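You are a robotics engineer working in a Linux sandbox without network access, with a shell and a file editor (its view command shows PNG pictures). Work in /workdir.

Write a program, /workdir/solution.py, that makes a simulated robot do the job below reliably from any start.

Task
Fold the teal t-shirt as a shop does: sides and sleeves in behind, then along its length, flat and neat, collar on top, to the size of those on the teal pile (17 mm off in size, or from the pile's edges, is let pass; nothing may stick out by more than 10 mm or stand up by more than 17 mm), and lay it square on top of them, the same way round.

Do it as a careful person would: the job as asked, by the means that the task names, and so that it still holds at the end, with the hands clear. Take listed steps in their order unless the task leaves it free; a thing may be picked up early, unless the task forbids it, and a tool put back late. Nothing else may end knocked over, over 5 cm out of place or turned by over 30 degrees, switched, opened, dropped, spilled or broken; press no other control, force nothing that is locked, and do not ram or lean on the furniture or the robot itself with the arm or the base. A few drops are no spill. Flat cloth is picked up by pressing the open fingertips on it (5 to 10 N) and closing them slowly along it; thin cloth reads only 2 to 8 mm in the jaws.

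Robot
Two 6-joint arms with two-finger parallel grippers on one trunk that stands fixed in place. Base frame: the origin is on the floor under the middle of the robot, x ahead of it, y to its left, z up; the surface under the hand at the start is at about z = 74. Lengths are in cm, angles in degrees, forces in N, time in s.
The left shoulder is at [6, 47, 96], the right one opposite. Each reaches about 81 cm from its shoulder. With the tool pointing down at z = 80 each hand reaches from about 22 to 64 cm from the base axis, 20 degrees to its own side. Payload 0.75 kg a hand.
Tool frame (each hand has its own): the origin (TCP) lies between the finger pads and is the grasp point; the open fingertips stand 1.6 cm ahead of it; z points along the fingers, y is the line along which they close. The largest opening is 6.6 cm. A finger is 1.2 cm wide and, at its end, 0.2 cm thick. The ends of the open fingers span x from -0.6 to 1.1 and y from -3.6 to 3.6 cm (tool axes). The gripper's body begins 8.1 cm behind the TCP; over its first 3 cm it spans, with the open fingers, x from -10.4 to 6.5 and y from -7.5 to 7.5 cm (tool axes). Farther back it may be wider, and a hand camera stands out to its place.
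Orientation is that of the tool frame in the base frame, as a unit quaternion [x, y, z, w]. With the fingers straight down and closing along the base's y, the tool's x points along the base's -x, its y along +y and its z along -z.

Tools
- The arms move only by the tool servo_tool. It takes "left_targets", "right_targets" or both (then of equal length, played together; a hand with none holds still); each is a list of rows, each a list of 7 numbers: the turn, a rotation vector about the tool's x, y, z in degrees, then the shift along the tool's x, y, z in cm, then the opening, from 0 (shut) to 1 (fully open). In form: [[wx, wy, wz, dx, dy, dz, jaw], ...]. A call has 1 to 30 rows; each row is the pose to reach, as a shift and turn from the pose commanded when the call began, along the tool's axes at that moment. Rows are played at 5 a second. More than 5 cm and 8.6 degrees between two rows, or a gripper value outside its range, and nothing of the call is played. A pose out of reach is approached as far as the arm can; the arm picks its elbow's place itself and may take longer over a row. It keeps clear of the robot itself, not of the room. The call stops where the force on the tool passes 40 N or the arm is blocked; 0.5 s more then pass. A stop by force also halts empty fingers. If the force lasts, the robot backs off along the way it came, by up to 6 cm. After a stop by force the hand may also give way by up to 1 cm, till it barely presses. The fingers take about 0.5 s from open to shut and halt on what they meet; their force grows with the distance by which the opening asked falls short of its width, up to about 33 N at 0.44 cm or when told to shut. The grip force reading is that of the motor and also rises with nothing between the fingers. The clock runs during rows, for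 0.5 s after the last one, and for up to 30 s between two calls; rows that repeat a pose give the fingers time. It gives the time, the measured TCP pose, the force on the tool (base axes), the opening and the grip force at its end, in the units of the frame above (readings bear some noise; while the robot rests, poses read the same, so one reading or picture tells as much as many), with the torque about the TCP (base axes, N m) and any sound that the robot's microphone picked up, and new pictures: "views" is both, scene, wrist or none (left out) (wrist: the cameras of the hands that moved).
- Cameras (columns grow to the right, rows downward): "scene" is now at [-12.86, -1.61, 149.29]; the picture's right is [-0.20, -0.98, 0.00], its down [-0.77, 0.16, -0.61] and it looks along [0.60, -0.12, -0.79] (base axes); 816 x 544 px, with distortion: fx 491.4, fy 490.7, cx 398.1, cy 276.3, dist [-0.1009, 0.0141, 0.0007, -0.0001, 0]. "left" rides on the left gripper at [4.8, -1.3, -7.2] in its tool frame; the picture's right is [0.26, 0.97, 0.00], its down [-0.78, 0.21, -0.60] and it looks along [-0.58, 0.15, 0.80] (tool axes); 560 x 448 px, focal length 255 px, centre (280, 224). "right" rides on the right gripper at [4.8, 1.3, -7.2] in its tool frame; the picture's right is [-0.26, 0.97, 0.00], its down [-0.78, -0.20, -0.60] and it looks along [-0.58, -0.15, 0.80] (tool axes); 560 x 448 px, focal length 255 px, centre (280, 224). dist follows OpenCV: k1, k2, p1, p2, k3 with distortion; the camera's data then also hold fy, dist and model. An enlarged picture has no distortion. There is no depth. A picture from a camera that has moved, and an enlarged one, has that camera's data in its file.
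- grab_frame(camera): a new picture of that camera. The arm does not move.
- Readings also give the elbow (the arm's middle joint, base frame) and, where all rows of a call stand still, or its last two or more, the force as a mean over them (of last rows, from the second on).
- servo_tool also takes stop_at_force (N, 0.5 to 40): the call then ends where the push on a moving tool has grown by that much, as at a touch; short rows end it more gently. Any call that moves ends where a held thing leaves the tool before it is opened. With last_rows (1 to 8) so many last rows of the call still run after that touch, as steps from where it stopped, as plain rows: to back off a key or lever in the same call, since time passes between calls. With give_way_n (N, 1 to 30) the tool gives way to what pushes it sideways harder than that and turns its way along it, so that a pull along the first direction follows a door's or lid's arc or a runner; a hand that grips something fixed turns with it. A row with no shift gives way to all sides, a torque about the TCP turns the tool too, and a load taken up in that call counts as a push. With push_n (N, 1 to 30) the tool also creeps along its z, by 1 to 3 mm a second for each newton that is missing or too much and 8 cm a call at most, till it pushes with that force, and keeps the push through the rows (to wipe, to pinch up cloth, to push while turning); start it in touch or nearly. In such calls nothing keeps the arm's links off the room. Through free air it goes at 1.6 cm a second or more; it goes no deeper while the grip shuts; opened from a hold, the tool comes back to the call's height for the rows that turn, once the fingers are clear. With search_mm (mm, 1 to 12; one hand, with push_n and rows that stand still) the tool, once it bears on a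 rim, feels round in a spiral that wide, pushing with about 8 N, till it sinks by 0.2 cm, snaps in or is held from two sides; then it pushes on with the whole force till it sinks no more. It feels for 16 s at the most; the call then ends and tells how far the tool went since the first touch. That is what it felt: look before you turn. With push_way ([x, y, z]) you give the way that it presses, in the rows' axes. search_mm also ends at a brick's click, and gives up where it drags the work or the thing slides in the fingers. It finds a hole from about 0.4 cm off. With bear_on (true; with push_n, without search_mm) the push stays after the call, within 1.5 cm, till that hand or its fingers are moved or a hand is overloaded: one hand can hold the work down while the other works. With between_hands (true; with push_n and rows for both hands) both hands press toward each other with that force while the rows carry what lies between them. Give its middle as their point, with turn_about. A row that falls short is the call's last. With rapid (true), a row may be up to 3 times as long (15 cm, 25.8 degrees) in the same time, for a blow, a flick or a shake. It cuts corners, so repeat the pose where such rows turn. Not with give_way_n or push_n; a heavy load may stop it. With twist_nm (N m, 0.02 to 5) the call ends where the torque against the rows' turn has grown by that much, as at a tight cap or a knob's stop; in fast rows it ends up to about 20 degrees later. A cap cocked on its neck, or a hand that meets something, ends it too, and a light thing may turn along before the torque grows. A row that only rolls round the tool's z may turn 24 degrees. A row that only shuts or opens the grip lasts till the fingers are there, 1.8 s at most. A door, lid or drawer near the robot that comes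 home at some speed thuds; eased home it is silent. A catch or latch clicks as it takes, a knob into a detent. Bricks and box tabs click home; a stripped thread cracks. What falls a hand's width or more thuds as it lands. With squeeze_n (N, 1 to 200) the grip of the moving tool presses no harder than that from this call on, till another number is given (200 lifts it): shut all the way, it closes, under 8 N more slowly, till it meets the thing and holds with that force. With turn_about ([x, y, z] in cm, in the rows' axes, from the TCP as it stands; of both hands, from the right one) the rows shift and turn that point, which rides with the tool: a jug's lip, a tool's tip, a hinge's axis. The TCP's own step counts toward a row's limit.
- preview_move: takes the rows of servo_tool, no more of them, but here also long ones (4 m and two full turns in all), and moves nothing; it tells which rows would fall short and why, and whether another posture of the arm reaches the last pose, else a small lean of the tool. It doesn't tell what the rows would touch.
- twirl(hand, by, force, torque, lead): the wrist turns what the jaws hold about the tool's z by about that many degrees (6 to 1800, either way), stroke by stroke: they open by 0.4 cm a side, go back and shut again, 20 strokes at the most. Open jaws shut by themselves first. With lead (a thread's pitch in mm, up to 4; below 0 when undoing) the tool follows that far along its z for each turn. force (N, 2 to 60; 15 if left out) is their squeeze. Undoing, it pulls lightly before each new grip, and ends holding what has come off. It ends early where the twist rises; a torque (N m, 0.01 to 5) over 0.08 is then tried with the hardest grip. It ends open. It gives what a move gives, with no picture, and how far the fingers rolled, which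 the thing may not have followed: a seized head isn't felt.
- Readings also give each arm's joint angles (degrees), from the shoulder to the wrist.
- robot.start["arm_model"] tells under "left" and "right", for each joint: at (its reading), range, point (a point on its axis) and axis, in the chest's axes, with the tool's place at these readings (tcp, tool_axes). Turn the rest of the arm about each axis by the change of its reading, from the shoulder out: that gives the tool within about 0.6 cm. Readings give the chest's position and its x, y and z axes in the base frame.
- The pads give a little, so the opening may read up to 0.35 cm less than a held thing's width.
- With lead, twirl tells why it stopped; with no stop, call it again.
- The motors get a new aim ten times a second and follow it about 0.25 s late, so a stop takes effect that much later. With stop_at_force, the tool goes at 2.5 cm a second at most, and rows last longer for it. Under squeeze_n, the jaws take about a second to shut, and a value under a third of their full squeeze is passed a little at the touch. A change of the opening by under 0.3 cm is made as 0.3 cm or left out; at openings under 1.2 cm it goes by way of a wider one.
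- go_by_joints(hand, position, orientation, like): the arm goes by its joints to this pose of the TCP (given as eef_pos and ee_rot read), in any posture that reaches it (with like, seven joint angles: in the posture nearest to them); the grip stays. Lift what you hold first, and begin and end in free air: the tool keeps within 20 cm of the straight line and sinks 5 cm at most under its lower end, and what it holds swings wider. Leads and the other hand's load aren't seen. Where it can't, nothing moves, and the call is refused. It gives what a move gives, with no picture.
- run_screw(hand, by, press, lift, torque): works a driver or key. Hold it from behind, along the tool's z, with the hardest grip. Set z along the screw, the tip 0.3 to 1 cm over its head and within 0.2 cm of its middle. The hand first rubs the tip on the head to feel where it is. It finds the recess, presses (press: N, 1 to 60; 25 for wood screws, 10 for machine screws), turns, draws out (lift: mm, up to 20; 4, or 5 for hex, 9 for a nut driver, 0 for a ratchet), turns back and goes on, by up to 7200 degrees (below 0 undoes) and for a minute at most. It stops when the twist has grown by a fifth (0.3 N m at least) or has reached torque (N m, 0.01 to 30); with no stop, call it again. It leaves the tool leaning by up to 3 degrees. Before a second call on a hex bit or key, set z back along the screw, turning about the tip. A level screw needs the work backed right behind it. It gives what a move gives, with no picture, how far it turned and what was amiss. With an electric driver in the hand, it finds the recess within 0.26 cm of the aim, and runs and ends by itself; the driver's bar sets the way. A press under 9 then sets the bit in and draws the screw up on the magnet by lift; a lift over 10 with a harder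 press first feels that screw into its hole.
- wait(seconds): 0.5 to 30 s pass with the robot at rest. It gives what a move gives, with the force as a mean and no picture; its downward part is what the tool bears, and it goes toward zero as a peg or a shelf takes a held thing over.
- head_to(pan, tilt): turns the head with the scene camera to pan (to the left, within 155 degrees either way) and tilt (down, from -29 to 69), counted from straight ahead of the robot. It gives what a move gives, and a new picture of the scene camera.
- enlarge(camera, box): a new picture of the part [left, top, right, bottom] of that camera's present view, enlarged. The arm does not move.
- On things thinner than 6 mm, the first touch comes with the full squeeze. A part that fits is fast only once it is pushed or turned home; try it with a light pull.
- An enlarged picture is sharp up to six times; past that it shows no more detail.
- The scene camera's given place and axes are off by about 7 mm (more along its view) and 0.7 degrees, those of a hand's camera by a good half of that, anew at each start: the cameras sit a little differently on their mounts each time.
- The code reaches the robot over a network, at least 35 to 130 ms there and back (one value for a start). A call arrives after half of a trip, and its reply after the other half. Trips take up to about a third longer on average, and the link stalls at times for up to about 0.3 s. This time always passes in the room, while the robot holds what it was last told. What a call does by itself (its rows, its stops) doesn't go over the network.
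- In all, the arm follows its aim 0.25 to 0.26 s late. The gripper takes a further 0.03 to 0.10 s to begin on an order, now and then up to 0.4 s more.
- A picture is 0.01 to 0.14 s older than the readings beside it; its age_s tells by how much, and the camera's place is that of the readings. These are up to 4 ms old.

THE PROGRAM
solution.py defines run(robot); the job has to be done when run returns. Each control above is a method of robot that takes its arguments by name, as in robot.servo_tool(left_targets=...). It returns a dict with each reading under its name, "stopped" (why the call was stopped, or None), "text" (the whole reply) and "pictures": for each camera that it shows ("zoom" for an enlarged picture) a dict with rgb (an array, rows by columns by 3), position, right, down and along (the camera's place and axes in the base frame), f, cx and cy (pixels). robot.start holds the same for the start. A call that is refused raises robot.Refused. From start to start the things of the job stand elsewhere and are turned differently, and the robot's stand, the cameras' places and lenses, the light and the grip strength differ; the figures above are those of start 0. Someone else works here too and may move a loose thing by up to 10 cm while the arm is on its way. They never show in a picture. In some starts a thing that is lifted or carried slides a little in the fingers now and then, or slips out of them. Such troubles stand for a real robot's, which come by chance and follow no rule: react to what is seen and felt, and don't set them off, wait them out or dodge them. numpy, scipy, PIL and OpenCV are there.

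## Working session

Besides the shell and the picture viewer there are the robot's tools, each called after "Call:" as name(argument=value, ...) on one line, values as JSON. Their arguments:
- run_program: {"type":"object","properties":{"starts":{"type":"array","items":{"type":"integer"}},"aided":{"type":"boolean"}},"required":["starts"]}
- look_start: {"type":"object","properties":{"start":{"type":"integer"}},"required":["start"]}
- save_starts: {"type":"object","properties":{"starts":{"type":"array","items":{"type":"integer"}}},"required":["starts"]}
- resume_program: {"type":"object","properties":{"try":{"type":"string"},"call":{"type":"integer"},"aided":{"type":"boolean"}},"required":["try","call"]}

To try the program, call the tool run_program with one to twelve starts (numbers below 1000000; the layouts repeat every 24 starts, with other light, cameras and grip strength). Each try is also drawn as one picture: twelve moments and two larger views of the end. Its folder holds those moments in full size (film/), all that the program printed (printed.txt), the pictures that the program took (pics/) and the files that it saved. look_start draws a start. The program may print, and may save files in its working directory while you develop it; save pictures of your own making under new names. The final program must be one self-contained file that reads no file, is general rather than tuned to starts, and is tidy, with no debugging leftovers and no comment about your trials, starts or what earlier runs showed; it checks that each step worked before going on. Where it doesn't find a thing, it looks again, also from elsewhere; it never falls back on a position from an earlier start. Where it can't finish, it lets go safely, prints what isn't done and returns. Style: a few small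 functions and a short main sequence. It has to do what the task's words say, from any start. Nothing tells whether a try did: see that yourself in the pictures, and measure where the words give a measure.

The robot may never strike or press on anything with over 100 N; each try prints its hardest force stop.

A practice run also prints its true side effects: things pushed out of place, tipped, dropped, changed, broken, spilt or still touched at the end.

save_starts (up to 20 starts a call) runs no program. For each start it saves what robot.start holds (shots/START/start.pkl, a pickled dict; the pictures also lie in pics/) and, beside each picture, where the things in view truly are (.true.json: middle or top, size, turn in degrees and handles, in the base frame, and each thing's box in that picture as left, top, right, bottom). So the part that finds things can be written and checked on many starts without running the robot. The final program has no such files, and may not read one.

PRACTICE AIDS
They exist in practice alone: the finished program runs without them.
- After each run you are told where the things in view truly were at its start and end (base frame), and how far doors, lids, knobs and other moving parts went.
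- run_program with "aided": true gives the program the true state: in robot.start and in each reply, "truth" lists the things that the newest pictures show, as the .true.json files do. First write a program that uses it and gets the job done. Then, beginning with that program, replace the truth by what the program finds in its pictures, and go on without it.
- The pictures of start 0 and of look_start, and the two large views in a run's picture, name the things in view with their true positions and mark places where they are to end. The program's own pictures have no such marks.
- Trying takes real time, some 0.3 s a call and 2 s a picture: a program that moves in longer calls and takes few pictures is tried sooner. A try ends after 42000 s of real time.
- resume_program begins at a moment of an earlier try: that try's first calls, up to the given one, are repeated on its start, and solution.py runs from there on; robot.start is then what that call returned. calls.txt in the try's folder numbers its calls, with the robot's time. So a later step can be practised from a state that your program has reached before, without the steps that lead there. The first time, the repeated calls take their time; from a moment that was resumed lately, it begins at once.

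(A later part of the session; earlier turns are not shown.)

```bash
cd /workdir; sed -n 830,1200p dev/main.py; cat dev/aids.txt; cat dev/variants.txt; cat dev/build.py
```

```text
    scene.arms.release("left")
    return scene.look()


def make_room(scene):
    """Gets the shirt out of the pile's way and slides the pile aside."""
    if scene.height > PILE:
        draw_out(scene, (scene.pile(-2, -7), 0), PILE + 0.6)
    else:
        outline = scene.look()
        draw_out(scene, end_of(outline, "left", -norm(outline - SHOULDER["left"][:2])))
    slide_pile(scene, ASIDE, 2.5, 8)


def take_by_tails(scene):
    """Takes what trails of the shirt, and what trails behind that: mostly a sleeve and the opposite hem corner."""
    arms, outline = scene.arms, scene.look()
    scene.take(arms.pinch, {"left": end_of(outline, "left", norm(outline - [31, 10]))})
    drag(arms, (33, -3), (52, 50))
    outline = scene.look()
    scene.take(arms.pinch, {"right": end_of(outline, "right", norm(outline - [52, 50]))})


def take_by_hem(scene, toward):
    """Draws the shirt out by the hem corner that lies in a direction; takes that corner and the sleeve that trails."""
    outline = scene.look()
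    outline = draw_out(scene, end_of(outline, "left", outline @ way(toward)))
    scene.take(scene.arms.pinch, {"left": end_of(outline, "left", norm(outline - [31, 10])),
                                  "right": end_of(outline, "right", outline @ way(-128))})


def hem_direction(outline, tried):
    """Toward a hem corner of a shirt that did not open: on the far side if it was held by both sleeves, else an end."""
    far = outline[outline[:, 0] > outline[:, 0].max() - 3.5, 1]
    if np.ptp(far) > 27 and outline[:, 0].max() > 52:
        return 35
    return 130 if far.mean() > 26 or tried == -125 else -125


def spread(scene):
    """Stretches the shirt from a sleeve to the opposite hem corner, then lays it flat by its far side."""
    arms, toward = scene.arms, -70
    if scene.height > PILE or scene.pile is scene.home or norm(scene.pile.origin - ASIDE.origin) > 6:
        make_room(scene)
        take_by_tails(scene)
    else:
        take_by_hem(scene, toward)
    for left in range(3, -1, -1):
        lay(arms, (62, -1, 90), (29, 0, 86), 36, norm(arms.place("left") - arms.place("right")) + 2, 0)
        arms.release("left")
        outline = scene.look()
        yoke, share = match(outline, YOKE | SLEEVE, Frame((50, 37), 41), 11, 12)
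        log("diag", yoke.origin, yoke.heading, share, area(outline), hem_direction(outline, toward))
        if share > 0.8 and yoke.heading > 31 and area(outline) > 715:
            scene.take(arms.pinch, {"left": (yoke(12, -4.8), yoke.heading - 90)})
            return turn_over(arms)
        need(left, "the shirt does not open")
        arms.release("right")
        toward = hem_direction(outline, toward)
        take_by_hem(scene, toward)


def turn_over(arms):
    """Lays the shirt, which is held by a shoulder and a hem corner, on its other face."""
    gap = norm(arms.place("left") - arms.place("right"))
    lay(arms, (65, -3, 73), (27.5, 2, 81), 42, min(max(gap + 1, 35), gap + 5), 3)
    arms.release(*SIDE)


# ----------------------------------------------------------------- folding

def fold_over(arms, goals, toward, lean, floor):
    """Carries what each hand holds over an arch to its (place, spin, height of the arch)."""
    paths = {h: [] for h in goals}
    for h, (goal, spin, arch) in goals.items():
        for degrees in (40, 90, 135, 180):
            t = (1 - way(degrees)[0]) / 2
            xy = arms.place(h) + (goal - arms.place(h)) * t
            height = max(2.5 * (degrees < 90), arch * way(degrees)[1] + (floor + 0.6) * t)
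            paths[h].append((at(xy, height), arms.upright(h, xy, spin * t, toward, lean * t), 0))
    arms.carry(paths, 2.8)
    arms.settle(*goals)


def fold_first_side(scene, shirt):
    """Hangs the shirt by the line of its fold, so that the side falls in behind, and lays it face down."""
    arms, top, low, span = scene.arms, shirt.top, shirt.low, 39.3
    scene.take(arms.gather, {"right": (low(13.5, -41.6), low.heading - 90)})
    scene.take(arms.pinch, {"left": (top(8.9, -3.9), top.heading - 90)})
    lay(arms, (64.5, 0, 74), (26, -2, 78.5), 41, span, 5)
    skew = wrap(arms.closing["right"] - low.heading + 90)
    fold_over(arms, {"right": (arms.place("left") - span * way(93.5), 2 * skew, 4.5)}, 0, 10, 0.6)
    arms.release(*SIDE, toward={"left": 180, "right": 0})


def fold_second_side(scene, shirt):
    """Folds the far hem corner and sleeve over a line that lies the pile's width from the first fold."""
    arms, low, sleeve = scene.arms, shirt.low, shirt.sleeve
    body, rows = Frame(shirt.top.origin, angle(shirt.top.origin - low(0, -43.5))), np.arange(-40, -7)
    first = np.polyfit(rows, -breadth(body.local(shirt.outline), -1, rows), 1)
    shoulder, hem = (body(max(np.polyval(first, v) + WIDTH - 0.8, least), v) for v, least in ((-8, 8.3), (-40, 7)))
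    line = Frame(shoulder, angle(shoulder - hem))
    log("first fold", np.polyval(first, [-8, -40]), breadth(body.local(shirt.outline), -1, rows[::3]).round(1))
    scene.take(arms.gather, {"right": (low(14, -41.6), low.heading - 90),
                             "left": (sleeve(22.2, -11.5), line.heading - 90)})
    goals = {}
    for h, beyond in (("left", 0.7), ("right", -0.5)):
        u, v = line.local(arms.place(h))
        spin = np.clip(2 * wrap(line.heading - 90 - arms.closing[h]), -90, 90)
        goals[h] = line(-u - beyond, v), spin, min(u + 1, 7.5)
    close_up(scene, line(0, -12), "held", 1.0)  # dev
    fold_over(arms, goals, line.heading + 90, 25, 1.0)
    wrist_left(scene)  # dev
    arms.release(*SIDE, toward=dict.fromkeys(SIDE, line.heading + 90))
    return line.heading


def flat_shirt(scene):
    outline = scene.look()
    shirt = FlatShirt(scene.view, outline)
    need(shirt.spread, "the shirt does not lie flat")
    return shirt


def fold_sides(scene):
    """Folds both sides and sleeves in behind, having first turned the shirt face up where it is not."""
    shirt = flat_shirt(scene)
    for _ in range(2):
        if not shirt.face_up:
            scene.take(scene.arms.pinch, {"right": (shirt.low(14.3, -41.5), shirt.low.heading - 90),
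                                          "left": (shirt.top(12, -4.8), shirt.top.heading - 90)})
            turn_over(scene.arms)
            shirt = flat_shirt(scene)
    need(shirt.face_up, "the front of the shirt does not show")
    fold_first_side(scene, shirt)
    shirt = flat_shirt(scene)
    need(shirt.neat and not shirt.face_up, "the first side is not folded neatly")
    heading = fold_second_side(scene, shirt)
    strip = Strip(scene.look(0.6), heading)
    close_up(scene, strip.frame(0, -21), "strip", 1.35)  # dev
    need(strip.neat, "the second side is not folded neatly")
    return strip


# ----------------------------------------------------------- onto the pile

OVERHANG = 36.4


def line_up(scene, strip):
    """Slides the strip under open fingertips into line with the station, and the pile up to its hem."""
    arms, start = scene.arms, strip.frame
    goal, poses, paths = Frame(STATION(0.3, -17 - strip.length), STATION.heading + 180), {}, {}
    spots = {"left": (0, -3.6), "right": (0, 5 - strip.length)}
    for h, spot in spots.items():
        R, _ = pinch_pose(h, max(start(spot), goal(spot), key=lambda xy: norm(xy - SHOULDER[h][:2])), start.heading - 90)
        poses[h] = at(start(spot), 0.25 + 1.1 * norm(R[:2, 2])), R, 0.5
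    arms.press(poses, 7)
    for h, spot in spots.items():
        by = np.append(goal(spot) - start(spot), 0)
        lag = give(h, poses[h][0], 5 * unit(by)) + np.append(0.2 * SIDE[h] * way(goal.heading), 0)
        R = turn(UP, goal.heading - start.heading) @ poses[h][1]
        paths[h] = [(arms.aim[h][0] + by + then, R, 0.5) for then in (lag, 2 * UP, 7 * UP)]
    arms.move({h: path[:1] for h, path in paths.items()}, step=2)
    arms.move({h: path[1:] for h, path in paths.items()})
    arms.park(*SIDE)
    strip = Strip(scene.look(0.6), goal.heading)
    need(strip.length > 40.5 and norm(strip.frame.origin - goal.origin) < 4, "the shirt does not slide")
    slide_pile(scene, STATION, 1.2, 3.5)
    close_up(scene, scene.pile(0, -10), "station", 1.3)  # dev
    return strip


def take_edges(scene, frame, spots, leans, floor):
    """Gathers both side edges of the strip, each at its hand's (distance from the middle, place along it)."""
    spots = {h: (frame(SIDE[h] * (u - 2.7), v), frame.heading - 90 * SIDE[h]) for h, (u, v) in spots.items()}
    scene.take(scene.arms.gather, spots, tilt=-1, floor=floor, facing=-90, leans=leans)
    log("held at", {h: frame.local(scene.arms.pose(h)[0][:2]) for h in SIDE})


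def draw_hem_onto_pile(scene, strip):
    """Draws the hem end so far onto the pile that the rest, folded over, will just cover it."""
    arms, pile, frame, back = scene.arms, scene.pile, strip.frame, scene.pile.heading + 180
    edge = {h: np.median(breadth(strip.local, side, np.arange(2, 6) - strip.length)) for h, side in SIDE.items()}
    take_edges(scene, frame, {h: (edge[h], 2.6 - strip.length) for h in SIDE}, dict.fromkeys(SIDE, 16), 0)
    held, end = {h: arms.aim[h][1] for h in SIDE}, strip.length - OVERHANG - 2.6

    def paths(*stops):
        return {h: [(at(Frame(xy, heading)(side * (edge[h] - 1.9), 0), PILE + height),
                     tilted(turn(UP, wrap(heading - frame.heading)) @ held[h], heading - 90 * side, 10), 0)
                    for xy, heading, height in stops] for h, side in SIDE.items()}

    arms.carry(paths((frame(0, 0.6 - strip.length), frame.heading, 5), (pile(0, -11), back, 6),
                     (pile(0, end - 8), back, 4.5)), 2.6)
    tail, rows = Frame(pile.origin, back).local(scene.look_at_both()), np.arange(25, 34)
    off = np.median(breadth(tail, 1, rows) - breadth(tail, -1, rows)) / 2
    back += np.clip(np.degrees(off / (21 + end)), -6, 6)
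    log("tail off", off)
    arms.carry(paths((pile(0, end - 4.5), back, 3.2), (pile(0, end), back, 1.6)), 2.2)
    arms.settle(*SIDE)
    arms.release(*SIDE, toward={h: back - 90 * side for h, side in SIDE.items()})


def side_hold(out, side, pitch, roll):
    """A hand at the side edge of a strip: fingers pitched down and inward, and rolled as the held end turns over."""
    return tilted(tool(out - 90), out, 90 - pitch) @ turn(UP, -side * roll)


def fold_collar_over(scene, strip):
    """Takes both shoulders and folds the collar half over the hem half, face up."""
    arms, pile, back, half = scene.arms, scene.pile, scene.pile.heading + 180, strip.width / 2 - 0.15
    outline = scene.look_at_both()
    close_up(scene, pile(0, -12), "drawn", 1.3)  # dev
    local = Frame(pile.origin, back).local(outline)
    yoke, share = refit(outline, Frame(pile(0, -rim(local, np.arange(-7, 8)).max()), back), *strip.collar_end())
    log("yoke", pile.local(yoke.origin), yoke.heading - back, share.mean())
    need(share.mean() > 0.7 and norm(pile.local(yoke.origin) + [0, OVERHANG]) < 4.5, "the hem did not come onto the pile")
    depths, ends = np.arange(6.25, 9.1, 0.25), {"left": 12.5, "right": 11.9}
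    far = {"left": [norm(pile(1.2 - half, ends["left"] - v) - SHOULDER["left"][:2]) > 74.4 for v in depths[:-1]],
           "right": [norm(yoke(-half, -v) - SHOULDER["right"][:2]) > 71.3 for v in depths[:-1]]}
    depth = {h: depths[sum(far[h])] for h in SIDE}
    log("depth", depth)
    take_edges(scene, yoke, {h: (half, -depth[h]) for h in SIDE}, {"left": 0, "right": 26}, 0.2)

    def pose(h, ahead, height, inset, pitch, lean, roll):
        side = SIDE[h]
        R = tilted(side_hold(back - 90 * side, side, pitch + lean / 2 * (side > 0), roll), back, lean * (side < 0))
        return at(pile(side * (inset - half), ahead), PILE + height), R, 0

    def path(h):
        start, end, short = depth[h] - OVERHANG, ends[h] - depth[h], 11 * (h == "right")
        return [pose(h, start + 1.5, 2, 2.1, 78, 0, 20), pose(h, start + 5, 7, 1.8, 66, 0, 60),
                pose(h, start + 12, 10, 1.5, 60, 5, 95), pose(h, -10, 11, 1.3, 58, 12, 125),
                pose(h, -2, 9.5, 1.2, 60, 22, 150 - short / 2),
                pose(h, end - 1.5, 5.5, 1.1, 64, 30, 170 - short), pose(h, end, 2.4, 1.1, 66, 34, 180 - short)]

    arms.carry({h: path(h) for h in SIDE}, 2.5)
    scene.height = LADEN
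    arms.settle(*SIDE)
    arms.release(*SIDE, toward={h: back - 90 * side for h, side in SIDE.items()}, stroke=2.6)


def pat_flat(scene):
    """Presses flat the corners of the fold and the places where the sleeves lie."""
    arms, pile = scene.arms, scene.pile
    for spot in V["pats"]:
        R, _ = pinch_pose("right", pile(spot), pile.heading - 90)
        arms.press({"right": (at(pile(spot), PILE + 1.2), R, 0.4)}, 9)
        arms.move({"right": [arms.shifted("right", 6 * UP)]})
        height_now(scene, spot)  # dev
    arms.park("right")


def check_result(scene):
    """Makes sure that the shirt covers the pile, collar over collar, with nothing hanging out."""
    eye, pile = scene.eye, scene.pile
    low, high = pile.local(scene.look_at_both()), pile.local(eye.raised(scene.shirt, 6.3))
    collar = neckline(scene.view, lambda p: eye.raised(pile(p * [-1, 1] + [0, high[:, 1].max() - 0.3]), -6.2))
    verdict(scene, None)  # dev
    log("check", low[:, 0].max() - high[:, 0].min(), np.ptp(high[:, 1]), collar)
    need(low[:, 0].max() - high[:, 0].min() < 22 and np.ptp(high[:, 1]) < 25.5, "the shirt sticks out over the pile")
    need(collar > FRONT, "its collar does not lie over those of the pile")
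    need(not V.pop("redo", 0), "FORCED redo")  # dev


# -------------------------------------------------------------------- main

ATTEMPTS, PATIENCE = 16, 900


def let_go(arms):
    """Puts down on the table whatever the hands still hold, and clears them away."""
    for hand, other, xy in (("right", "left", (38, 12)), ("left", "right", (42, 28))):
        if arms.holds(hand) and not arms.holds(other) and arms.aim[hand][0][2] > TABLE + 10:
            arms.move({hand: [(at(xy, 9), tool(bearing(hand, xy)), 0)]})
        if norm(arms.place(hand) - PARK[hand][:2]) > 5:
            arms.release(hand)


def fold_shirt(scene):
    """Tries from the start till the shirt lies folded on the pile; tells what kept it from that otherwise."""
    for _ in range(ATTEMPTS):
        try:
            spread(scene)
            strip = line_up(scene, fold_sides(scene))
            draw_hem_onto_pile(scene, strip)
            fold_collar_over(scene, strip)
            verdict(scene, None)  # dev
            pat_flat(scene)
            return check_result(scene)
        except (Trouble, scene.arms.robot.Refused) as trouble:
            log("TROUBLE", trouble)
            let_go(scene.arms)
            undone = f"The shirt is not folded onto the pile: {trouble}."
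        if scene.arms.reply["time"] > PATIENCE or overdue(scene):
            break
    return undone


def run(robot):
    arms = Arms(robot)
    try:
        arms.park(*SIDE)
        scene = Scene(robot, arms)
        undone = fold_shirt(scene)
        print(undone or "The shirt lies folded on the pile.")
        top_view(scene)  # dev
        if scene.height > PILE:
            push_pile_home(scene)
        else:
            slide_pile(scene, scene.home, 2.5, 17)
        top_view(scene)  # dev
    except (Trouble, robot.Refused) as trouble:
        let_go(arms)
        print(f"Not done: {trouble}.")
import os, pickle, time, inspect
START = int(os.getcwd().split('start')[-1].split('_')[0]) if 'start' in os.getcwd() else -1
T0 = time.time(); LOG = open('log.txt', 'w'); N = [0]; NOW = [0]
np.set_printoptions(suppress=True, linewidth=200, precision=2)
def log(*a):
    if a and isinstance(a[0], str) and a[0] == 'move':
        arms = a[1]; r = arms.reply; s = f"  t={r['time']:.1f}"; NOW[0] = r['time']
        for h in a[2]:
            p, R = arms.pose(h); q, Q, j = arms.aim[h]
            s += f" | {h[0]} {np.round(q-[0,0,74],1)} e{np.round(p-q,1)} lean{np.degrees(np.arccos(np.clip(-Q[2,2],-1,1))):.0f} F{np.round(r[h+'_ft_force']).astype(int)} T{np.round(r[h+'_ft_torque'],2)} o{r[h+'_opening']:.2f} g{r[h+'_gripper_force']:.0f}"
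        extra = [l for l in r['text'].split('\n') if not l.startswith(('time', 'left_', 'right_', 'chest', 'head', 'left joints', 'right joints'))]
        print(s, *extra, file=LOG, flush=True)
    else: print(f'[{time.time()-T0:.0f}|{NOW[0]:.0f}]', *a, file=LOG, flush=True)
def dump(tag, *a):
    N[0] += 1; name = f'{N[0]:02d}_{tag}'
    if isinstance(a[0], np.ndarray) and a[0].ndim == 3:
        cv2.imwrite(name + '.png', a[0][..., ::-1]); a = a[1:]
    pickle.dump(a, open(name + '.pkl', 'wb')); return name
def truth(rep, name='teal t-shirt'):
    ts = [t for t in rep.get('truth', []) if (t['name'] == name if name != 'folded' else name in t['name'])]
    return max(ts, key=lambda t: t.get('centre', [0, 0, 0])[2]) if ts else None
def note(scene):
    tag = inspect.stack()[2].function; t = truth(scene.eye.reply)
    log('look', dump(tag, scene.view, scene.shirt, t, scene.pile.origin, scene.pile.heading, truth(scene.eye.reply, 'folded')), 'area', round(area(scene.shirt)), 'top_z', t and t['top_z'])
def close_up(scene, c, tag, r=1):
    p = scene.eye.picture([at(c + [a * r, b * r], z) for a in (-16, 16) for b in (-18, 18) for z in (0, 6)]); t = truth(scene.eye.reply); P = scene.pile; f = truth(scene.eye.reply, 'folded')
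    name = dump('z_' + tag, p['rgb'], {k: v for k, v in p.items() if k != 'rgb'}, t, P.origin, P.heading, f)
    if f: log(name, 'true pile', f['centre'], f['yaw'] + 90, 'seen', P.origin, P.heading)
    if t and tag in ('strip', 'one'): log(name, 'top_z', t['top_z'])
    elif t and tag != 'held': log(name, 'TRUE', t['top_z'], P.local(np.array(t['corners'])[:, :2]).round(1).tolist(), P.local(np.array(t['neck'][:2])), P.local(np.array(t['own_corners'])[:, :2]).round(1).tolist())
def verdict(scene, outline): close_up(scene, scene.pile.origin, 'laid', .9)
def height_now(scene, tag):
    scene.eye.picture([at(scene.pile.origin + [a, b], z) for a in (-16, 16) for b in (-18, 18) for z in (0, 6)]); t = truth(scene.eye.reply); log('PAT', tag, t and t['top_z'])
def wrist_picture(scene, tag):
    p = scene.arms.robot.grab_frame(camera='right')['pictures']['right']; P = scene.pile
    dump('w_' + tag, p['rgb'], {k: v for k, v in p.items() if k != 'rgb'}, P.origin, P.heading); scene.arms.park('right')
def wrist_left(scene):
    dump('w_left', scene.arms.robot.grab_frame(camera='left')['pictures']['left']['rgb'])
def side_view(scene):
    xy = scene.pile.origin + [0, -25]; R = tool(88, 42)
    scene.arms.move({'right': [(at(xy, 18), R, 1)]}, step=FAST); scene.arms.move({'right': [(at(xy, 10), R, 1)] * 2}); wrist_picture(scene, 'side')
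def top_view(scene):
    c = scene.pile.origin; b = bearing('right', c); R = tool(b, -8); xy = c - 3 * way(b)
    scene.arms.move({'right': [(at(xy, 32), R, 1)] * 2}, step=FAST); wrist_picture(scene, 'top')
def overdue(scene): return time.time() - T0 > V['real']
exec(VARIANTS)
C_ = [(7, -9.3), (-7, -9.3)]; H_ = [(-5.5, -3.5), (6, -3.5)]
V = dict(real=7500, pats=(C_ + H_ if START % 2 else H_ + C_) + [(0, -9.3), (-6, 2), (6, 2), (0, -3)])
V['redo'] = START in (108, 113)
import sys,re
s=open('/workdir/dev/main.py').read()
if sys.argv[1:]==['final']:
    out=[l for l in s.split('\n') if not l.strip().startswith(('log(','dump(')) and not l.endswith('# dev')]
    s='\n'.join(out).replace(' or overdue(scene)','').replace(' or V["lenient"]','')
else:
    a=open('/workdir/dev/aids.txt').read().replace('exec(VARIANTS)',open('/workdir/dev/variants.txt').read())
    s=s.replace('class Trouble(',a+'\n\nclass Trouble(',1)
open('/workdir/solution.py','w').write(s); compile(s,'s','exec')
```

```bash
cd /workdir; ls dev; ls runs | awk -F_ '{print $1}' | uniq -c | tail -20
```

```text
__pycache__
aids.txt
b3.py
b4.py
b5.py
b6.py
build.py
calview.py
checkdata.py
checkdata2.py
checktest.py
core.py
core_b4.py
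core_b5.py
core_b6.py
core_e7.py
crop.py
dry.py
dry0.py
dry4.py
dry5.py
dry6.py
drye.py
e1.py
e4.py
e5.py
e7.py
e8.py
facedata.py
facetest.py
fake.py
gridview.py
hemtest.py
hooks.py
ik.py
laden.py
lib0.py
main.py
main_031.py
main_033.py
main_034.py
main_035.py
main_sidepush.py
mont.py
pushfit.py
pushlog.py
pushlog2.py
pushres.py
pushsim.py
queue.txt
seq.py
spans.py
stereo.py
t_push.txt
t_sides.txt
t_twist.txt
trans.py
v.sh
variants.txt
wedge.py
wedge2.py
wedge3.py
wedge4.py
      1 016
      1 017
      1 018
      1 019
      1 020
      1 021
      1 022
      1 023
      1 024
      1 025
      1 026
     12 027
     12 028
      8 029
      8 030
     12 031
      1 032
      1 033
     12 034
     12 035
```

```bash
cd /workdir; for d in runs/035_start*; do echo "== $d"; grep "TROUBLE\|diag\|\] flat\|\] strip\|check \|\] span" $d/log.txt | cut -c1-170; done
```

```text
== runs/035_start108
[1776|112] span 46.941626660894954 44.941626660894954
[2119|123] diag [41.62 39.76] 50.994289862026 0.8292682926829268 642.08499688149 -125
[2861|162] span 45.7382926404665 43.7382926404665
[3157|173] diag [42.68 39.33] 26.936116558007217 0.13414634146341464 420.41999657632914 130
[4098|214] span 38.6832213505535 36.6832213505535
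[4490|225] diag [40.96 37.57] 52.334567398845714 0.4146341463414634 578.6500007629447 -125
[5572|268] span 39.78885029391827 37.78885029391827
[6034|280] diag [46.14 32.38] 63.33240043955306 0.36585365853658536 564.4499918460883 130
[6034|280] TROUBLE the shirt does not open
[7069|321] span 42.9618959270898 40.9618959270898
[7585|332] diag [39.28 38.82] 50.76875500757281 0.4634146341463415 520.5600022339672 -125
[8349|371] span 44.47931454030377 42.47931454030377
[8786|382] diag [38.63 38.72] 51.125587250085886 0.5 462.145003275863 130
[9467|418] span 45.23074015476795 43.23074015476795
[9790|430] diag [53.31 35.34] 41.51401099158641 0.9878048780487805 833.2000021457748 -125
[9994|438] span 37.86254155553644 36.86254155553644
[10194|452] flat [44.27 42.75] [84.37 74.31 78.34  0.98  1.    1.  ] [-5.28 -0.76] face 0.067 umin -14.5 True False
[10547|470] span 39.3 38.00362728321951
[10858|486] flat [41.02 39.47] [88.42 90.97 88.42  0.98  1.    1.  ] [0.89 0.98] face 0.015 umin -9.2 True True
[11215|510] strip [40.1  39.69] [88.39 43.37 17.56  0.35] True [8.2 8.7 8.7 8.8 9.1 9.  9.1 9.1 9.  8.8 8.6 8.5 8.2 8.1] [9.3 9.2 8.9 8.8 8.7 8.8 8.8 8.8 8.3 8.7 8.8 8.8 
[11349|523] strip [38.26 51.57] [90.25 43.51 17.7   0.19] True [8.2 8.9 8.9 8.9 8.9 8.9 9.  9.  8.9 8.9 8.8 8.7 8.5 8.3] [9.1 9.2 8.9 8.7 8.8 8.9 8.9 8.9 8.6 8.9 9.  8.8 
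[13094|635] check 19.846485940696287 22.578343068960127 0.012808573631686401
[13094|635] TROUBLE its collar does not lie over those of the pile
== runs/035_start109
[1923|110] span 47.09721965530276 45.09721965530276
[2287|121] diag [50.91 36.06] 36.43643469299358 0.9878048780487805 834.3849904084216 -125
[2531|129] span 35.47860929592295 34.47860929592295
[2959|142] flat [44.06 39.74] [83.01 69.29 80.01  1.    1.    1.  ] [-4.29  0.28] face 0.074 umin -13.9 True False
[3207|159] span 39.3 36.81689612487422
[3524|175] flat [41.6  39.26] [88.59 88.06 85.93  0.98  1.    1.  ] [-0.16 -0.21] face 0.011 umin -9.7 True True
[4006|199] strip [39.43 39.18] [88.87 43.28 18.51  0.36] True [8.  8.7 9.2 9.5 9.5 9.5 9.6 9.5 9.5 9.3 9.1 8.9 8.9 9.1] [9.3 9.3 9.3 9.2 9.2 9.5 9.3 9.  9.1 9.2 9.3 9.5 9
[4172|211] strip [37.86 51.04] [88.99 43.56 18.38  0.29] True [8.1 8.6 9.1 9.3 9.4 9.4 9.5 9.4 9.5 9.3 9.1 8.9 8.8 9. ] [9.3 9.2 9.2 9.1 9.2 9.3 9.2 9.  9.1 9.2 9.3 9.4 9
[6555|310] check 18.482498611150007 22.972240221156262 0.013509721167424322
[6555|310] TROUBLE its collar does not lie over those of the pile
[8007|372] span 44.38622502288826 42.38622502288826
[8284|382] diag [60.25 47.6 ] 19.782576511239057 0.25609756097560976 826.9350006484956 130
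[9203|427] span 41.72855978073581 39.72855978073581
[9477|438] diag [44.83 31.4 ] 43.62498146366174 0.7682926829268293 661.6950078058167 -125
[9992|473] span 44.45994610658941 42.45994610658941
[10325|484] diag [52.91 33.52] 37.26298959718856 0.975609756097561 922.134997715927 130
[10548|492] span 35.526003749732006 34.526003749732006
[10907|510] flat [43.63 38.42] [81.88 66.65 74.11  1.    0.9   1.  ] [-5.93  1.12] face 0.010 umin -13.1 True False
[11003|519] span 36.254608540564746 35.254608540564746
[11214|532] flat [44.81 40.87] [82.3  78.05 68.25  0.98  0.72  0.95] [-1.1   6.72] face 0.017 umin -13.2 True False
[11369|545] span 34.87054361563895 29.870543615638955
[11544|557] flat [43.16 36.31] [ 74.39 102.11  67.02   0.9    0.9    1.  ] [4.91 8.23] face 0.006 umin -9.8 False False
[11544|557] TROUBLE the shirt does not lie flat
== runs/035_start110
[1312|104] span 48.02350474076334 46.02350474076334
[1891|114] diag [51.94 36.17] 33.59068947089373 0.9878048780487805 847.0800005865012 -125
[2272|127] span 35.745309815887275 34.745309815887275
[2535|140] flat [44.95 40.23] [80.17 77.8  77.87  1.    1.    0.97] [-1.81 -0.26] face 0.063 umin -13.3 True False
[3078|161] span 39.3 37.95721832459925
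[3414|177] flat [40.81 39.75] [87.92 90.4  65.95  0.98  0.97  0.88] [ 0.36 -0.29] face 0.009 umin -9.2 True True
[3744|197] strip [39.51 39.72] [88.02 44.04 18.93  0.17] True [8.8 9.4 9.5 9.5 9.6 9.6 9.6 9.6 9.5 9.4 9.4 9.5 9.4 8.8] [10.   9.5  9.5  9.4  9.4  9.4  9.5  9.5  9.5  9.6
[3864|210] strip [38.06 51.63] [89.55 44.36 18.84  0.13] True [8.9 9.4 9.5 9.4 9.5 9.5 9.5 9.4 9.4 9.3 9.4 9.5 9.5 9.1] [9.9 9.4 9.3 9.3 9.3 9.3 9.4 9.5 9.5 9.5 9.5 9.5 9
[6108|309] check 20.090270661578483 23.233540161477773 0.07524936606267796
== runs/035_start111
[1522|116] span 47.65968222689086 45.65968222689086
[2029|126] diag [49.78 36.39] 37.10873269979938 1.0 828.6950023460327 -125
[2234|134] span 35.02535496926235 34.02535496926235
[2520|148] flat [43.53 39.75] [81.1  61.29 74.16  0.98  1.    1.  ] [-10.22   1.45] face 0.064 umin -12.9 True False
[2944|165] span 39.3 35.74004924279996
[3340|186] flat [40.81 39.78] [91.37 93.52 88.81  1.    0.97  1.  ] [-0.45 -0.  ] face 0.008 umin -10.2 True True
[3709|206] strip [37.88 39.79] [92.39 43.41 17.58  0.64] True [7.6 8.4 8.7 8.8 8.8 9.1 9.2 9.3 9.1 8.8 8.7 8.6 8.4 8.3] [8.4 8.9 9.  8.9 8.8 8.8 8.6 8.4 8.5 8.6 8.6 9.  9
[3859|220] strip [37.82 51.25] [90.45 43.69 17.7   0.33] True [7.6 8.4 8.8 8.8 8.8 8.9 9.1 9.2 9.1 8.8 8.8 8.8 8.8 8.7] [8.1 8.7 8.9 8.8 8.8 8.9 8.9 8.7 8.7 8.8 8.8 9.  9
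[6430|326] check 18.765929818526935 23.394438713011134 0.06832167402013575
== runs/035_start112
[1876|118] span 47.77641489378289 45.77641489378289
[2168|129] diag [50.11 37.21] 39.90331219286483 0.975609756097561 831.654996819475 -125
[2506|141] span 36.395030281986045 35.395030281986045
[2922|154] flat [44.24 40.58] [83.53 62.56 78.85  1.    1.    0.95] [-9.17  1.33] face 0.069 umin -13.5 True False
[3280|176] span 39.3 35.68498260831096
[3638|193] flat [41.99 38.26] [85.99 87.72 84.04  0.95  1.    1.  ] [-0.09  0.67] face 0.013 umin -9.1 True True
[3971|214] strip [41.45 37.77] [83.44 42.39 17.69  0.37] True [8.3 8.7 8.8 8.9 9.  9.  9.1 9.1 9.  8.8 8.7 8.6 8.3 8.3] [9.  8.9 8.8 8.8 8.8 9.  9.  9.1 9.  8.4 8.7 8.8 8
[4169|228] strip [37.72 49.9 ] [90.08 42.72 17.83  0.3 ] True [8.2 8.6 8.8 8.9 9.1 9.2 9.2 9.2 9.2 9.1 8.8 8.5 8.3 8.3] [9.  9.  8.9 8.8 8.9 9.  9.1 9.1 9.  8.6 8.8 8.9 8
[7177|347] check 19.004267905614398 23.642278160023547 0.017412263904409517
[7177|347] TROUBLE its collar does not lie over those of the pile
[8877|418] span 42.31383897237703 40.31383897237703
[9223|428] diag [41.55 40.06] 42.871310456135824 0.5365853658536586 465.13999372482476 -125
[10078|474] span 42.38216650288272 40.38216650288272
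[10410|485] diag [49.27 38.91] 15.335997089969347 0.5609756097560976 456.62500145434797 130
[11183|528] span 39.25827966851593 37.25827966851593
[11444|540] diag [50.06 27.34] 29.767198502884998 0.9146341463414634 580.2399997240195 -125
[12051|586] span 41.575649536035314 39.575649536035314
[12312|598] diag [51.45 30.27] 30.784908999020825 0.9634146341463414 653.8099904560881 130
[12312|598] TROUBLE the shirt does not open
== runs/035_start113
[1221|104] span 44.372577928228594 42.372577928228594
[1677|114] diag [57.35 32.55] 25.93210341607658 0.7439024390243902 1071.6200173425746 35
[2253|149] span 43.67417315470152 41.67417315470152
[2544|160] diag [48.44 32.4 ] 39.53333679928519 1.0 715.7999934434929 -125
[3019|171] span 35 30.822233967597455
[3283|185] flat [44.24 36.25] [69.64 58.95 65.49  0.98  1.    0.97] [-5.26  0.9 ] face 0.008 umin -10.9 True False
[3388|194] span 36.553210586884965 35.553210586884965
[3658|207] flat [44.64 40.57] [83.61 86.34 81.59  0.86  1.    1.  ] [-0.64  1.15] face 0.067 umin -14.1 True False
[4073|228] span 39.3 36.893157115585915
[4430|243] flat [41.89 39.43] [85.   88.42 81.2   0.98  1.    1.  ] [0.49 1.06] face 0.008 umin -8.6 True True
[4793|262] strip [40.69 39.41] [85.35 43.15 18.53  0.27] True [8.2 8.8 9.2 9.2 9.3 9.4 9.4 9.4 9.4 9.3 9.3 9.3 9.2 9.1] [9.2 9.  9.1 9.2 9.2 9.2 9.2 9.4 9.5 9.5 9.3 9.3 9
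[4966|275] strip [37.93 50.75] [89.53 43.38 18.27  0.24] True [8.2 8.7 9.  9.1 9.2 9.3 9.3 9.3 9.3 9.3 9.2 9.1 9.2 9.2] [8.9 8.8 9.1 9.1 9.1 9.  9.  9.2 9.4 9.4 9.2 9.2 9
[7060|377] check 19.488503122333945 23.6668527429589 0.011925611774883363
[7060|377] TROUBLE its collar does not lie over those of the pile
[8208|436] span 40.77595399281153 38.77595399281153
[8473|447] diag [40.09 34.54] 34.9205905933343 0.6463414634146342 479.0649965858438 -125
[9283|484] span 36.21909100899951 34.21909100899951
[9626|495] diag [38.35 32.61] 34.329669067045764 0.7560975609756098 389.76999472855687 130
[10569|542] span 33.97511117148892 31.97511117148892
[10859|553] diag [45.44 40.63] 20.458352047073593 0.43902439024390244 386.12000723361007 -125
[11399|589] span 36.46686547404826 34.46686547404826
[11585|600] diag [44.12 39.07] 49.843528748834345 0.47560975609756095 610.1849964046246 130
[11585|600] TROUBLE the shirt does not open
== runs/035_start114
[1373|108] span 49.06712385176284 47.06712385176284
[1932|118] diag [49.76 36.64] 37.66975532956705 1.0 834.7850040340136 -125
[2170|127] span 35.292838869264465 34.292838869264465
[2430|140] flat [44.8  39.23] [82.19 55.28 77.81  0.98  1.    0.97] [-11.51   2.64] face 0.077 umin -14.4 True False
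[2963|162] span 39.3 34.48367822513785
[3281|178] flat [42.03 38.88] [85.22 87.48 90.24  0.98  1.    0.65] [1.65 0.33] face 0.013 umin -8.4 True False
[3281|178] TROUBLE the first side is not folded neatly
[3801|210] span 41.193000865038535 39.193000865038535
[4171|221] diag [43.18 37.88] 34.303957284568526 0.7439024390243902 449.17999865532147 -125
[5045|262] span 46.65669841442285 44.65669841442285
[5417|273] diag [43.65 42.61] 46.441952902793226 0.7195121951219512 714.6050067257722 130
[6185|308] span 37.77178616816939 35.77178616816939
[6729|320] diag [39.34 35.33] 35.65120305444593 0.5 262.26000102996386 -125
[7704|357] span 44.55369116053008 42.55369116053008
[8126|368] diag [36.74 40.12] 55.19863287315899 0.5121951219512195 536.6950011062654 130
[8126|368] TROUBLE the shirt does not open
== runs/035_start115
[1540|106] span 46.216270543984585 44.216270543984585
[1956|117] diag [50.73 36.  ] 41.96779349901108 0.9634146341463414 878.4250023603663 -125
[2162|125] span 36.431930849285614 35.431930849285614
[2413|138] flat [43.96 40.85] [79.48 68.98 75.77  1.    1.    0.97] [-5.21 -0.56] face 0.071 umin -12.0 True False
[2777|155] span 39.3 37.78673666397675
[3122|170] flat [40.88 40.03] [86.62 91.25 87.51  0.98  0.97  0.95] [1.74 0.36] face 0.009 umin -9.5 True True
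[3696|202] strip [39.43 40.19] [86.75 44.15 17.94  0.26] True [7.8 8.7 8.9 9.  9.1 9.1 9.2 9.2 9.1 9.1 9.2 9.  8.4 8.2] [9.3 9.1 9.  9.  9.  9.1 9.  8.9 8.7 8.9 8.9 9.1 9
[3824|215] strip [37.88 51.9 ] [89.93 44.33 17.85  0.27] True [7.7 8.4 8.7 8.9 9.  9.1 9.1 9.1 9.1 9.1 9.2 9.  8.6 8.1] [9.2 8.9 8.9 9.  8.9 8.9 8.9 8.8 8.7 8.9 9.  9.1 9
[5948|315] check 19.746448727804868 23.322549609325954 0.0724980279134979
== runs/035_start116
[1585|123] span 49.896289672048475 47.896289672048475
[2011|134] diag [49.16 37.78] 40.09122408509172 0.975609756097561 830.065009675026 -125
[2227|143] span 36.169192139311754 35.169192139311754
[2533|156] flat [42.75 41.9 ] [87.21 93.82 82.58  0.98  0.72  0.97] [-3.86  9.59] face 0.064 umin -14.1 False False
[2533|156] TROUBLE the shirt does not lie flat
[3215|187] span 33.334544016274975 31.33454401627497
[3557|198] diag [47.46 25.27] 48.35596375089492 0.7560975609756098 744.4549992666449 -125
[4521|241] span 33.78626187083959 31.78626187083959
[4985|252] diag [48.97 30.11] 35.88831795010817 0.5853658536585366 662.839994894173 130
[5973|292] span 43.48014056396135 41.48014056396135
[6379|303] diag [60.66 46.37] 20.51659264757235 0.2926829268292683 796.6850169444147 130
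[6979|338] span 42.85609420312814 40.85609420312814
[7356|348] diag [43.59 33.02] 33.84647868221488 0.6097560975609756 592.9299938154195 -125
[7356|348] TROUBLE the shirt does not open
[8076|385] span 45.00416026785713 43.00416026785713
[8390|396] diag [53.55 33.16] 36.819396415821586 0.9634146341463414 865.2949945497453 -125
[8902|408] span 35.72781885383063 34.72781885383063
[9236|422] flat [45.54 38.05] [72.95 93.84 68.58  0.98  0.5   1.  ] [-7.94 10.62] face 0.007 umin -12.3 False False
[9236|422] TROUBLE the shirt does not lie flat
== runs/035_start117
[1978|129] span 48.59173106438935 46.59173106438935
[2254|139] diag [51.11 36.91] 38.706557712516265 1.0 862.9800025176874 -125
[2573|151] span 36.66236398882743 35.66236398882743
[2995|165] flat [45.29 40.19] [80.03 89.66 71.92  0.98  0.55  1.  ] [-9.84  7.43] face 0.071 umin -12.9 False False
[2995|165] TROUBLE the shirt does not lie flat
[3543|200] span 43.96688267561216 41.96688267561216
[3873|211] diag [38.42 29.41] 58.3242978626469 0.2682926829268293 488.18500217438395 -125
[4966|257] span 43.11815858694655 41.11815858694655
[5375|268] diag [41.44 38.87] 51.75434198082604 0.8048780487804879 667.8300159168311 130
[6190|304] span 37.24519244006044 35.24519244006044
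[6589|316] diag [40.08 30.74] 36.735622910902535 0.5975609756097561 450.7250028371923 -125
[7335|353] span 38.432918539528394 36.432918539528394
[7748|365] diag [43.8  31.19] 46.90809922782034 0.35365853658536583 501.9049961519345 130
[7748|365] TROUBLE the shirt does not open
== runs/035_start118
[1607|128] span 43.86633369782583 41.86633369782583
[2009|139] diag [39.99 39.73] 51.11235331458785 0.7439024390243902 631.3100113534811 -125
[2907|182] span 46.81247401352917 44.81247401352917
[3196|193] diag [43.99 37.82] 23.183227964998757 0.1951219512195122 466.10500714302634 130
[3759|231] span 47.34344027032578 45.34344027032578
[4088|242] diag [53.74 38.26] 33.38579015826681 0.24390243902439024 694.2050093126345 130
[4720|278] span 46.80086421805317 44.80086421805317
[5114|290] diag [47.7  35.47] 33.51611507743257 0.9878048780487805 680.119985728255 -125
[5114|290] TROUBLE the shirt does not open
[5823|327] span 48.37277954881175 46.37277954881175
[6176|338] diag [49.87 36.33] 35.77317054888408 0.9878048780487805 820.9450003552604 -125
[6572|351] span 35 33.78318959977277
[6885|364] flat [43.13 39.41] [79.62 96.25 75.86  1.    0.5   0.97] [-5.25  8.62] face 0.073 umin -13.7 False False
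[6885|364] TROUBLE the shirt does not lie flat
[7677|400] span 36.02692017613833 34.02692017613833
[8080|411] diag [47.05 29.45] 38.64412119072517 0.975609756097561 622.1700022148916 -125
[8846|450] span 36.031956208935526 34.031956208935526
[9202|461] diag [47.82 25.74] 26.210473323188232 0.7073170731707317 487.3150045769846 130
[9961|506] span 46.08823776682392 44.08823776682392
[10178|517] diag [59.82 31.85] 21.463304033061654 0.7317073170731707 1013.039994058619 35
[10696|552] span 46.186706531269714 44.186706531269714
[10974|563] diag [45.61 34.63] 38.45665755846681 1.0 694.9399966096739 -125
[10974|563] TROUBLE the shirt does not open
== runs/035_start119
[1540|105] span 46.237948170712286 44.237948170712286
[2013|116] diag [38.44 39.8 ] 51.54449837845229 0.6829268292682927 601.805000395796 -125
[2514|152] span 44.68309830760322 42.68309830760322
[2969|163] diag [44.6  37.99] 20.925471510974354 0.21951219512195122 486.95999855040736 130
[3729|202] span 43.33842760881026 41.33842760881026
[4125|212] diag [37.32 39.99] 55.36809462178197 0.4024390243902439 721.1700027990405 -125
[5250|258] span 43.473126724009724 41.473126724009724
[5666|269] diag [59.74 28.95] 18.765946289250422 0.7317073170731707 1010.8499993085752 35
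[5666|269] TROUBLE the shirt does not open
[6277|306] span 47.80728538282557 45.80728538282557
[6665|317] diag [51.5  35.91] 38.17581400634346 0.9878048780487805 793.3549995374742 -125
[7030|329] span 36.16451918260768 35.16451918260768
[7390|342] flat [45.55 39.03] [73.7  34.84 70.99  1.    0.7   1.  ] [-13.29   7.85] face 0.016 umin -12.4 False False
[7390|342] TROUBLE the shirt does not lie flat
[8007|373] span 43.18575892549836 41.18575892549836
[8324|385] diag [48.63 31.7 ] 32.75119489752027 0.7560975609756098 647.7199997711195 -125
[9057|423] span 41.31490473954146 39.31490473954146
[9346|434] diag [51.81 33.19] 36.11000451850271 0.7682926829268293 772.9799941253727 130
[10047|473] span 39.086796378350456 37.086796378350456
[10369|484] diag [36.42 38.9 ] 55.71794002815533 0.6219512195121951 569.1199995565398 -125
[10987|522] span 40.07510581285557 38.07510581285557
[11273|533] diag [44.39 35.61] 47.39440624389014 0.45121951219512196 757.4149969076814 130
[11273|533] TROUBLE the shirt does not open
```

```bash
cd /workdir; cat dev/seq.py; ls runs/035_start110 runs/035_start119 | head -100; python3 dev/seq.py 6 330 035s110:2-9 035s119:2-7 035s113:2-9 035s117:2-8
```

```text
import sys,glob,pickle,cv2,numpy as np,os,re
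os.chdir('/workdir/tmp'); sys.path.insert(0,'/workdir')
from solution import to_map
cols,W=int(sys.argv[1]),int(sys.argv[2]); ims=[]
for spec in sys.argv[3:]:
    d,rng=spec.split(':'); a,b=map(int,rng.split('-')); d='/workdir/runs/'+d.replace('s','_start')
    for k in range(a,b+1):
        f=glob.glob(f'{d}/{k:02d}_*.png')
        if not f or '_z_' in f[0] or '_w_' in f[0]: continue
        o,t,*_=pickle.load(open(f[0][:-3]+'pkl','rb')); im=cv2.imread(f[0]); im=np.clip(im*(150/np.percentile(im[220:700,90:790,1],30)).clip(1,2),0,255).astype('u1')
        if isinstance(t,dict):
            for q,c in zip(np.array(t['own_corners']+[t['neck']])[:,:2],[(0,255,255),(0,140,255),(255,0,255),(255,0,0),(255,255,255)]): cv2.circle(im,np.int32(to_map(q)),8,c,-1)
        im=cv2.resize(im[200:720,80:800],(W,W*52//72),interpolation=cv2.INTER_AREA); cv2.putText(im,d[-3:]+' '+os.path.basename(f[0])[:11],(3,14),0,.45,(0,0,255),1); ims.append(im)
    ims+=[ims[0]*0]*(-len(ims)%cols)
cv2.imwrite('a.jpg',np.vstack([np.hstack(ims[i:i+cols]) for i in range(0,len(ims),cols)]))
runs/035_start110:
01_cal.pkl
02_start.pkl
02_start.png
03_make_room.pkl
03_make_room.png
04_draw_out.pkl
04_draw_out.png
05_take_by_tails.pkl
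05_take_by_tails.png
06_take_by_tails.pkl
06_take_by_tails.png
07_spread.pkl
07_spread.png
08_flat_shirt.pkl
08_flat_shirt.png
09_flat_shirt.pkl
09_flat_shirt.png
10_z_held.pkl
10_z_held.png
11_w_left.pkl
11_w_left.png
12_fold_sides.pkl
12_fold_sides.png
13_z_strip.pkl
13_z_strip.png
14_line_up.pkl
14_line_up.png
15_z_station.pkl
15_z_station.png
16_draw_hem_onto_pile.pkl
16_draw_hem_onto_pile.png
17_fold_collar_over.pkl
17_fold_collar_over.png
18_z_drawn.pkl
18_z_drawn.png
19_z_laid.pkl
19_z_laid.png
20_check_result.pkl
20_check_result.png
21_z_laid.pkl
21_z_laid.png
22_w_top.pkl
22_w_top.png
23_z_laid.pkl
23_z_laid.png
24_z_laid.pkl
24_z_laid.png
25_z_laid.pkl
25_z_laid.png
26_w_top.pkl
26_w_top.png
calls.txt
film
film.png
log.txt
pics
printed.txt
solution.py

runs/035_start119:
01_cal.pkl
02_start.pkl
02_start.png
03_make_room.pkl
03_make_room.png
04_draw_out.pkl
04_draw_out.png
05_take_by_tails.pkl
05_take_by_tails.png
06_take_by_tails.pkl
06_take_by_tails.png
07_spread.pkl
07_spread.png
08_take_by_hem.pkl
08_take_by_hem.png
09_draw_out.pkl
09_draw_out.png
10_spread.pkl
10_spread.png
11_take_by_hem.pkl
11_take_by_hem.png
12_draw_out.pkl
12_draw_out.png
13_spread.pkl
13_spread.png
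14_take_by_hem.pkl
14_take_by_hem.png
15_draw_out.pkl
15_draw_out.png
16_spread.pkl
16_spread.png
17_take_by_hem.pkl
17_take_by_hem.png
18_draw_out.pkl
18_draw_out.png
19_spread.pkl
19_spread.png
20_flat_shirt.pkl
20_flat_shirt.png
```

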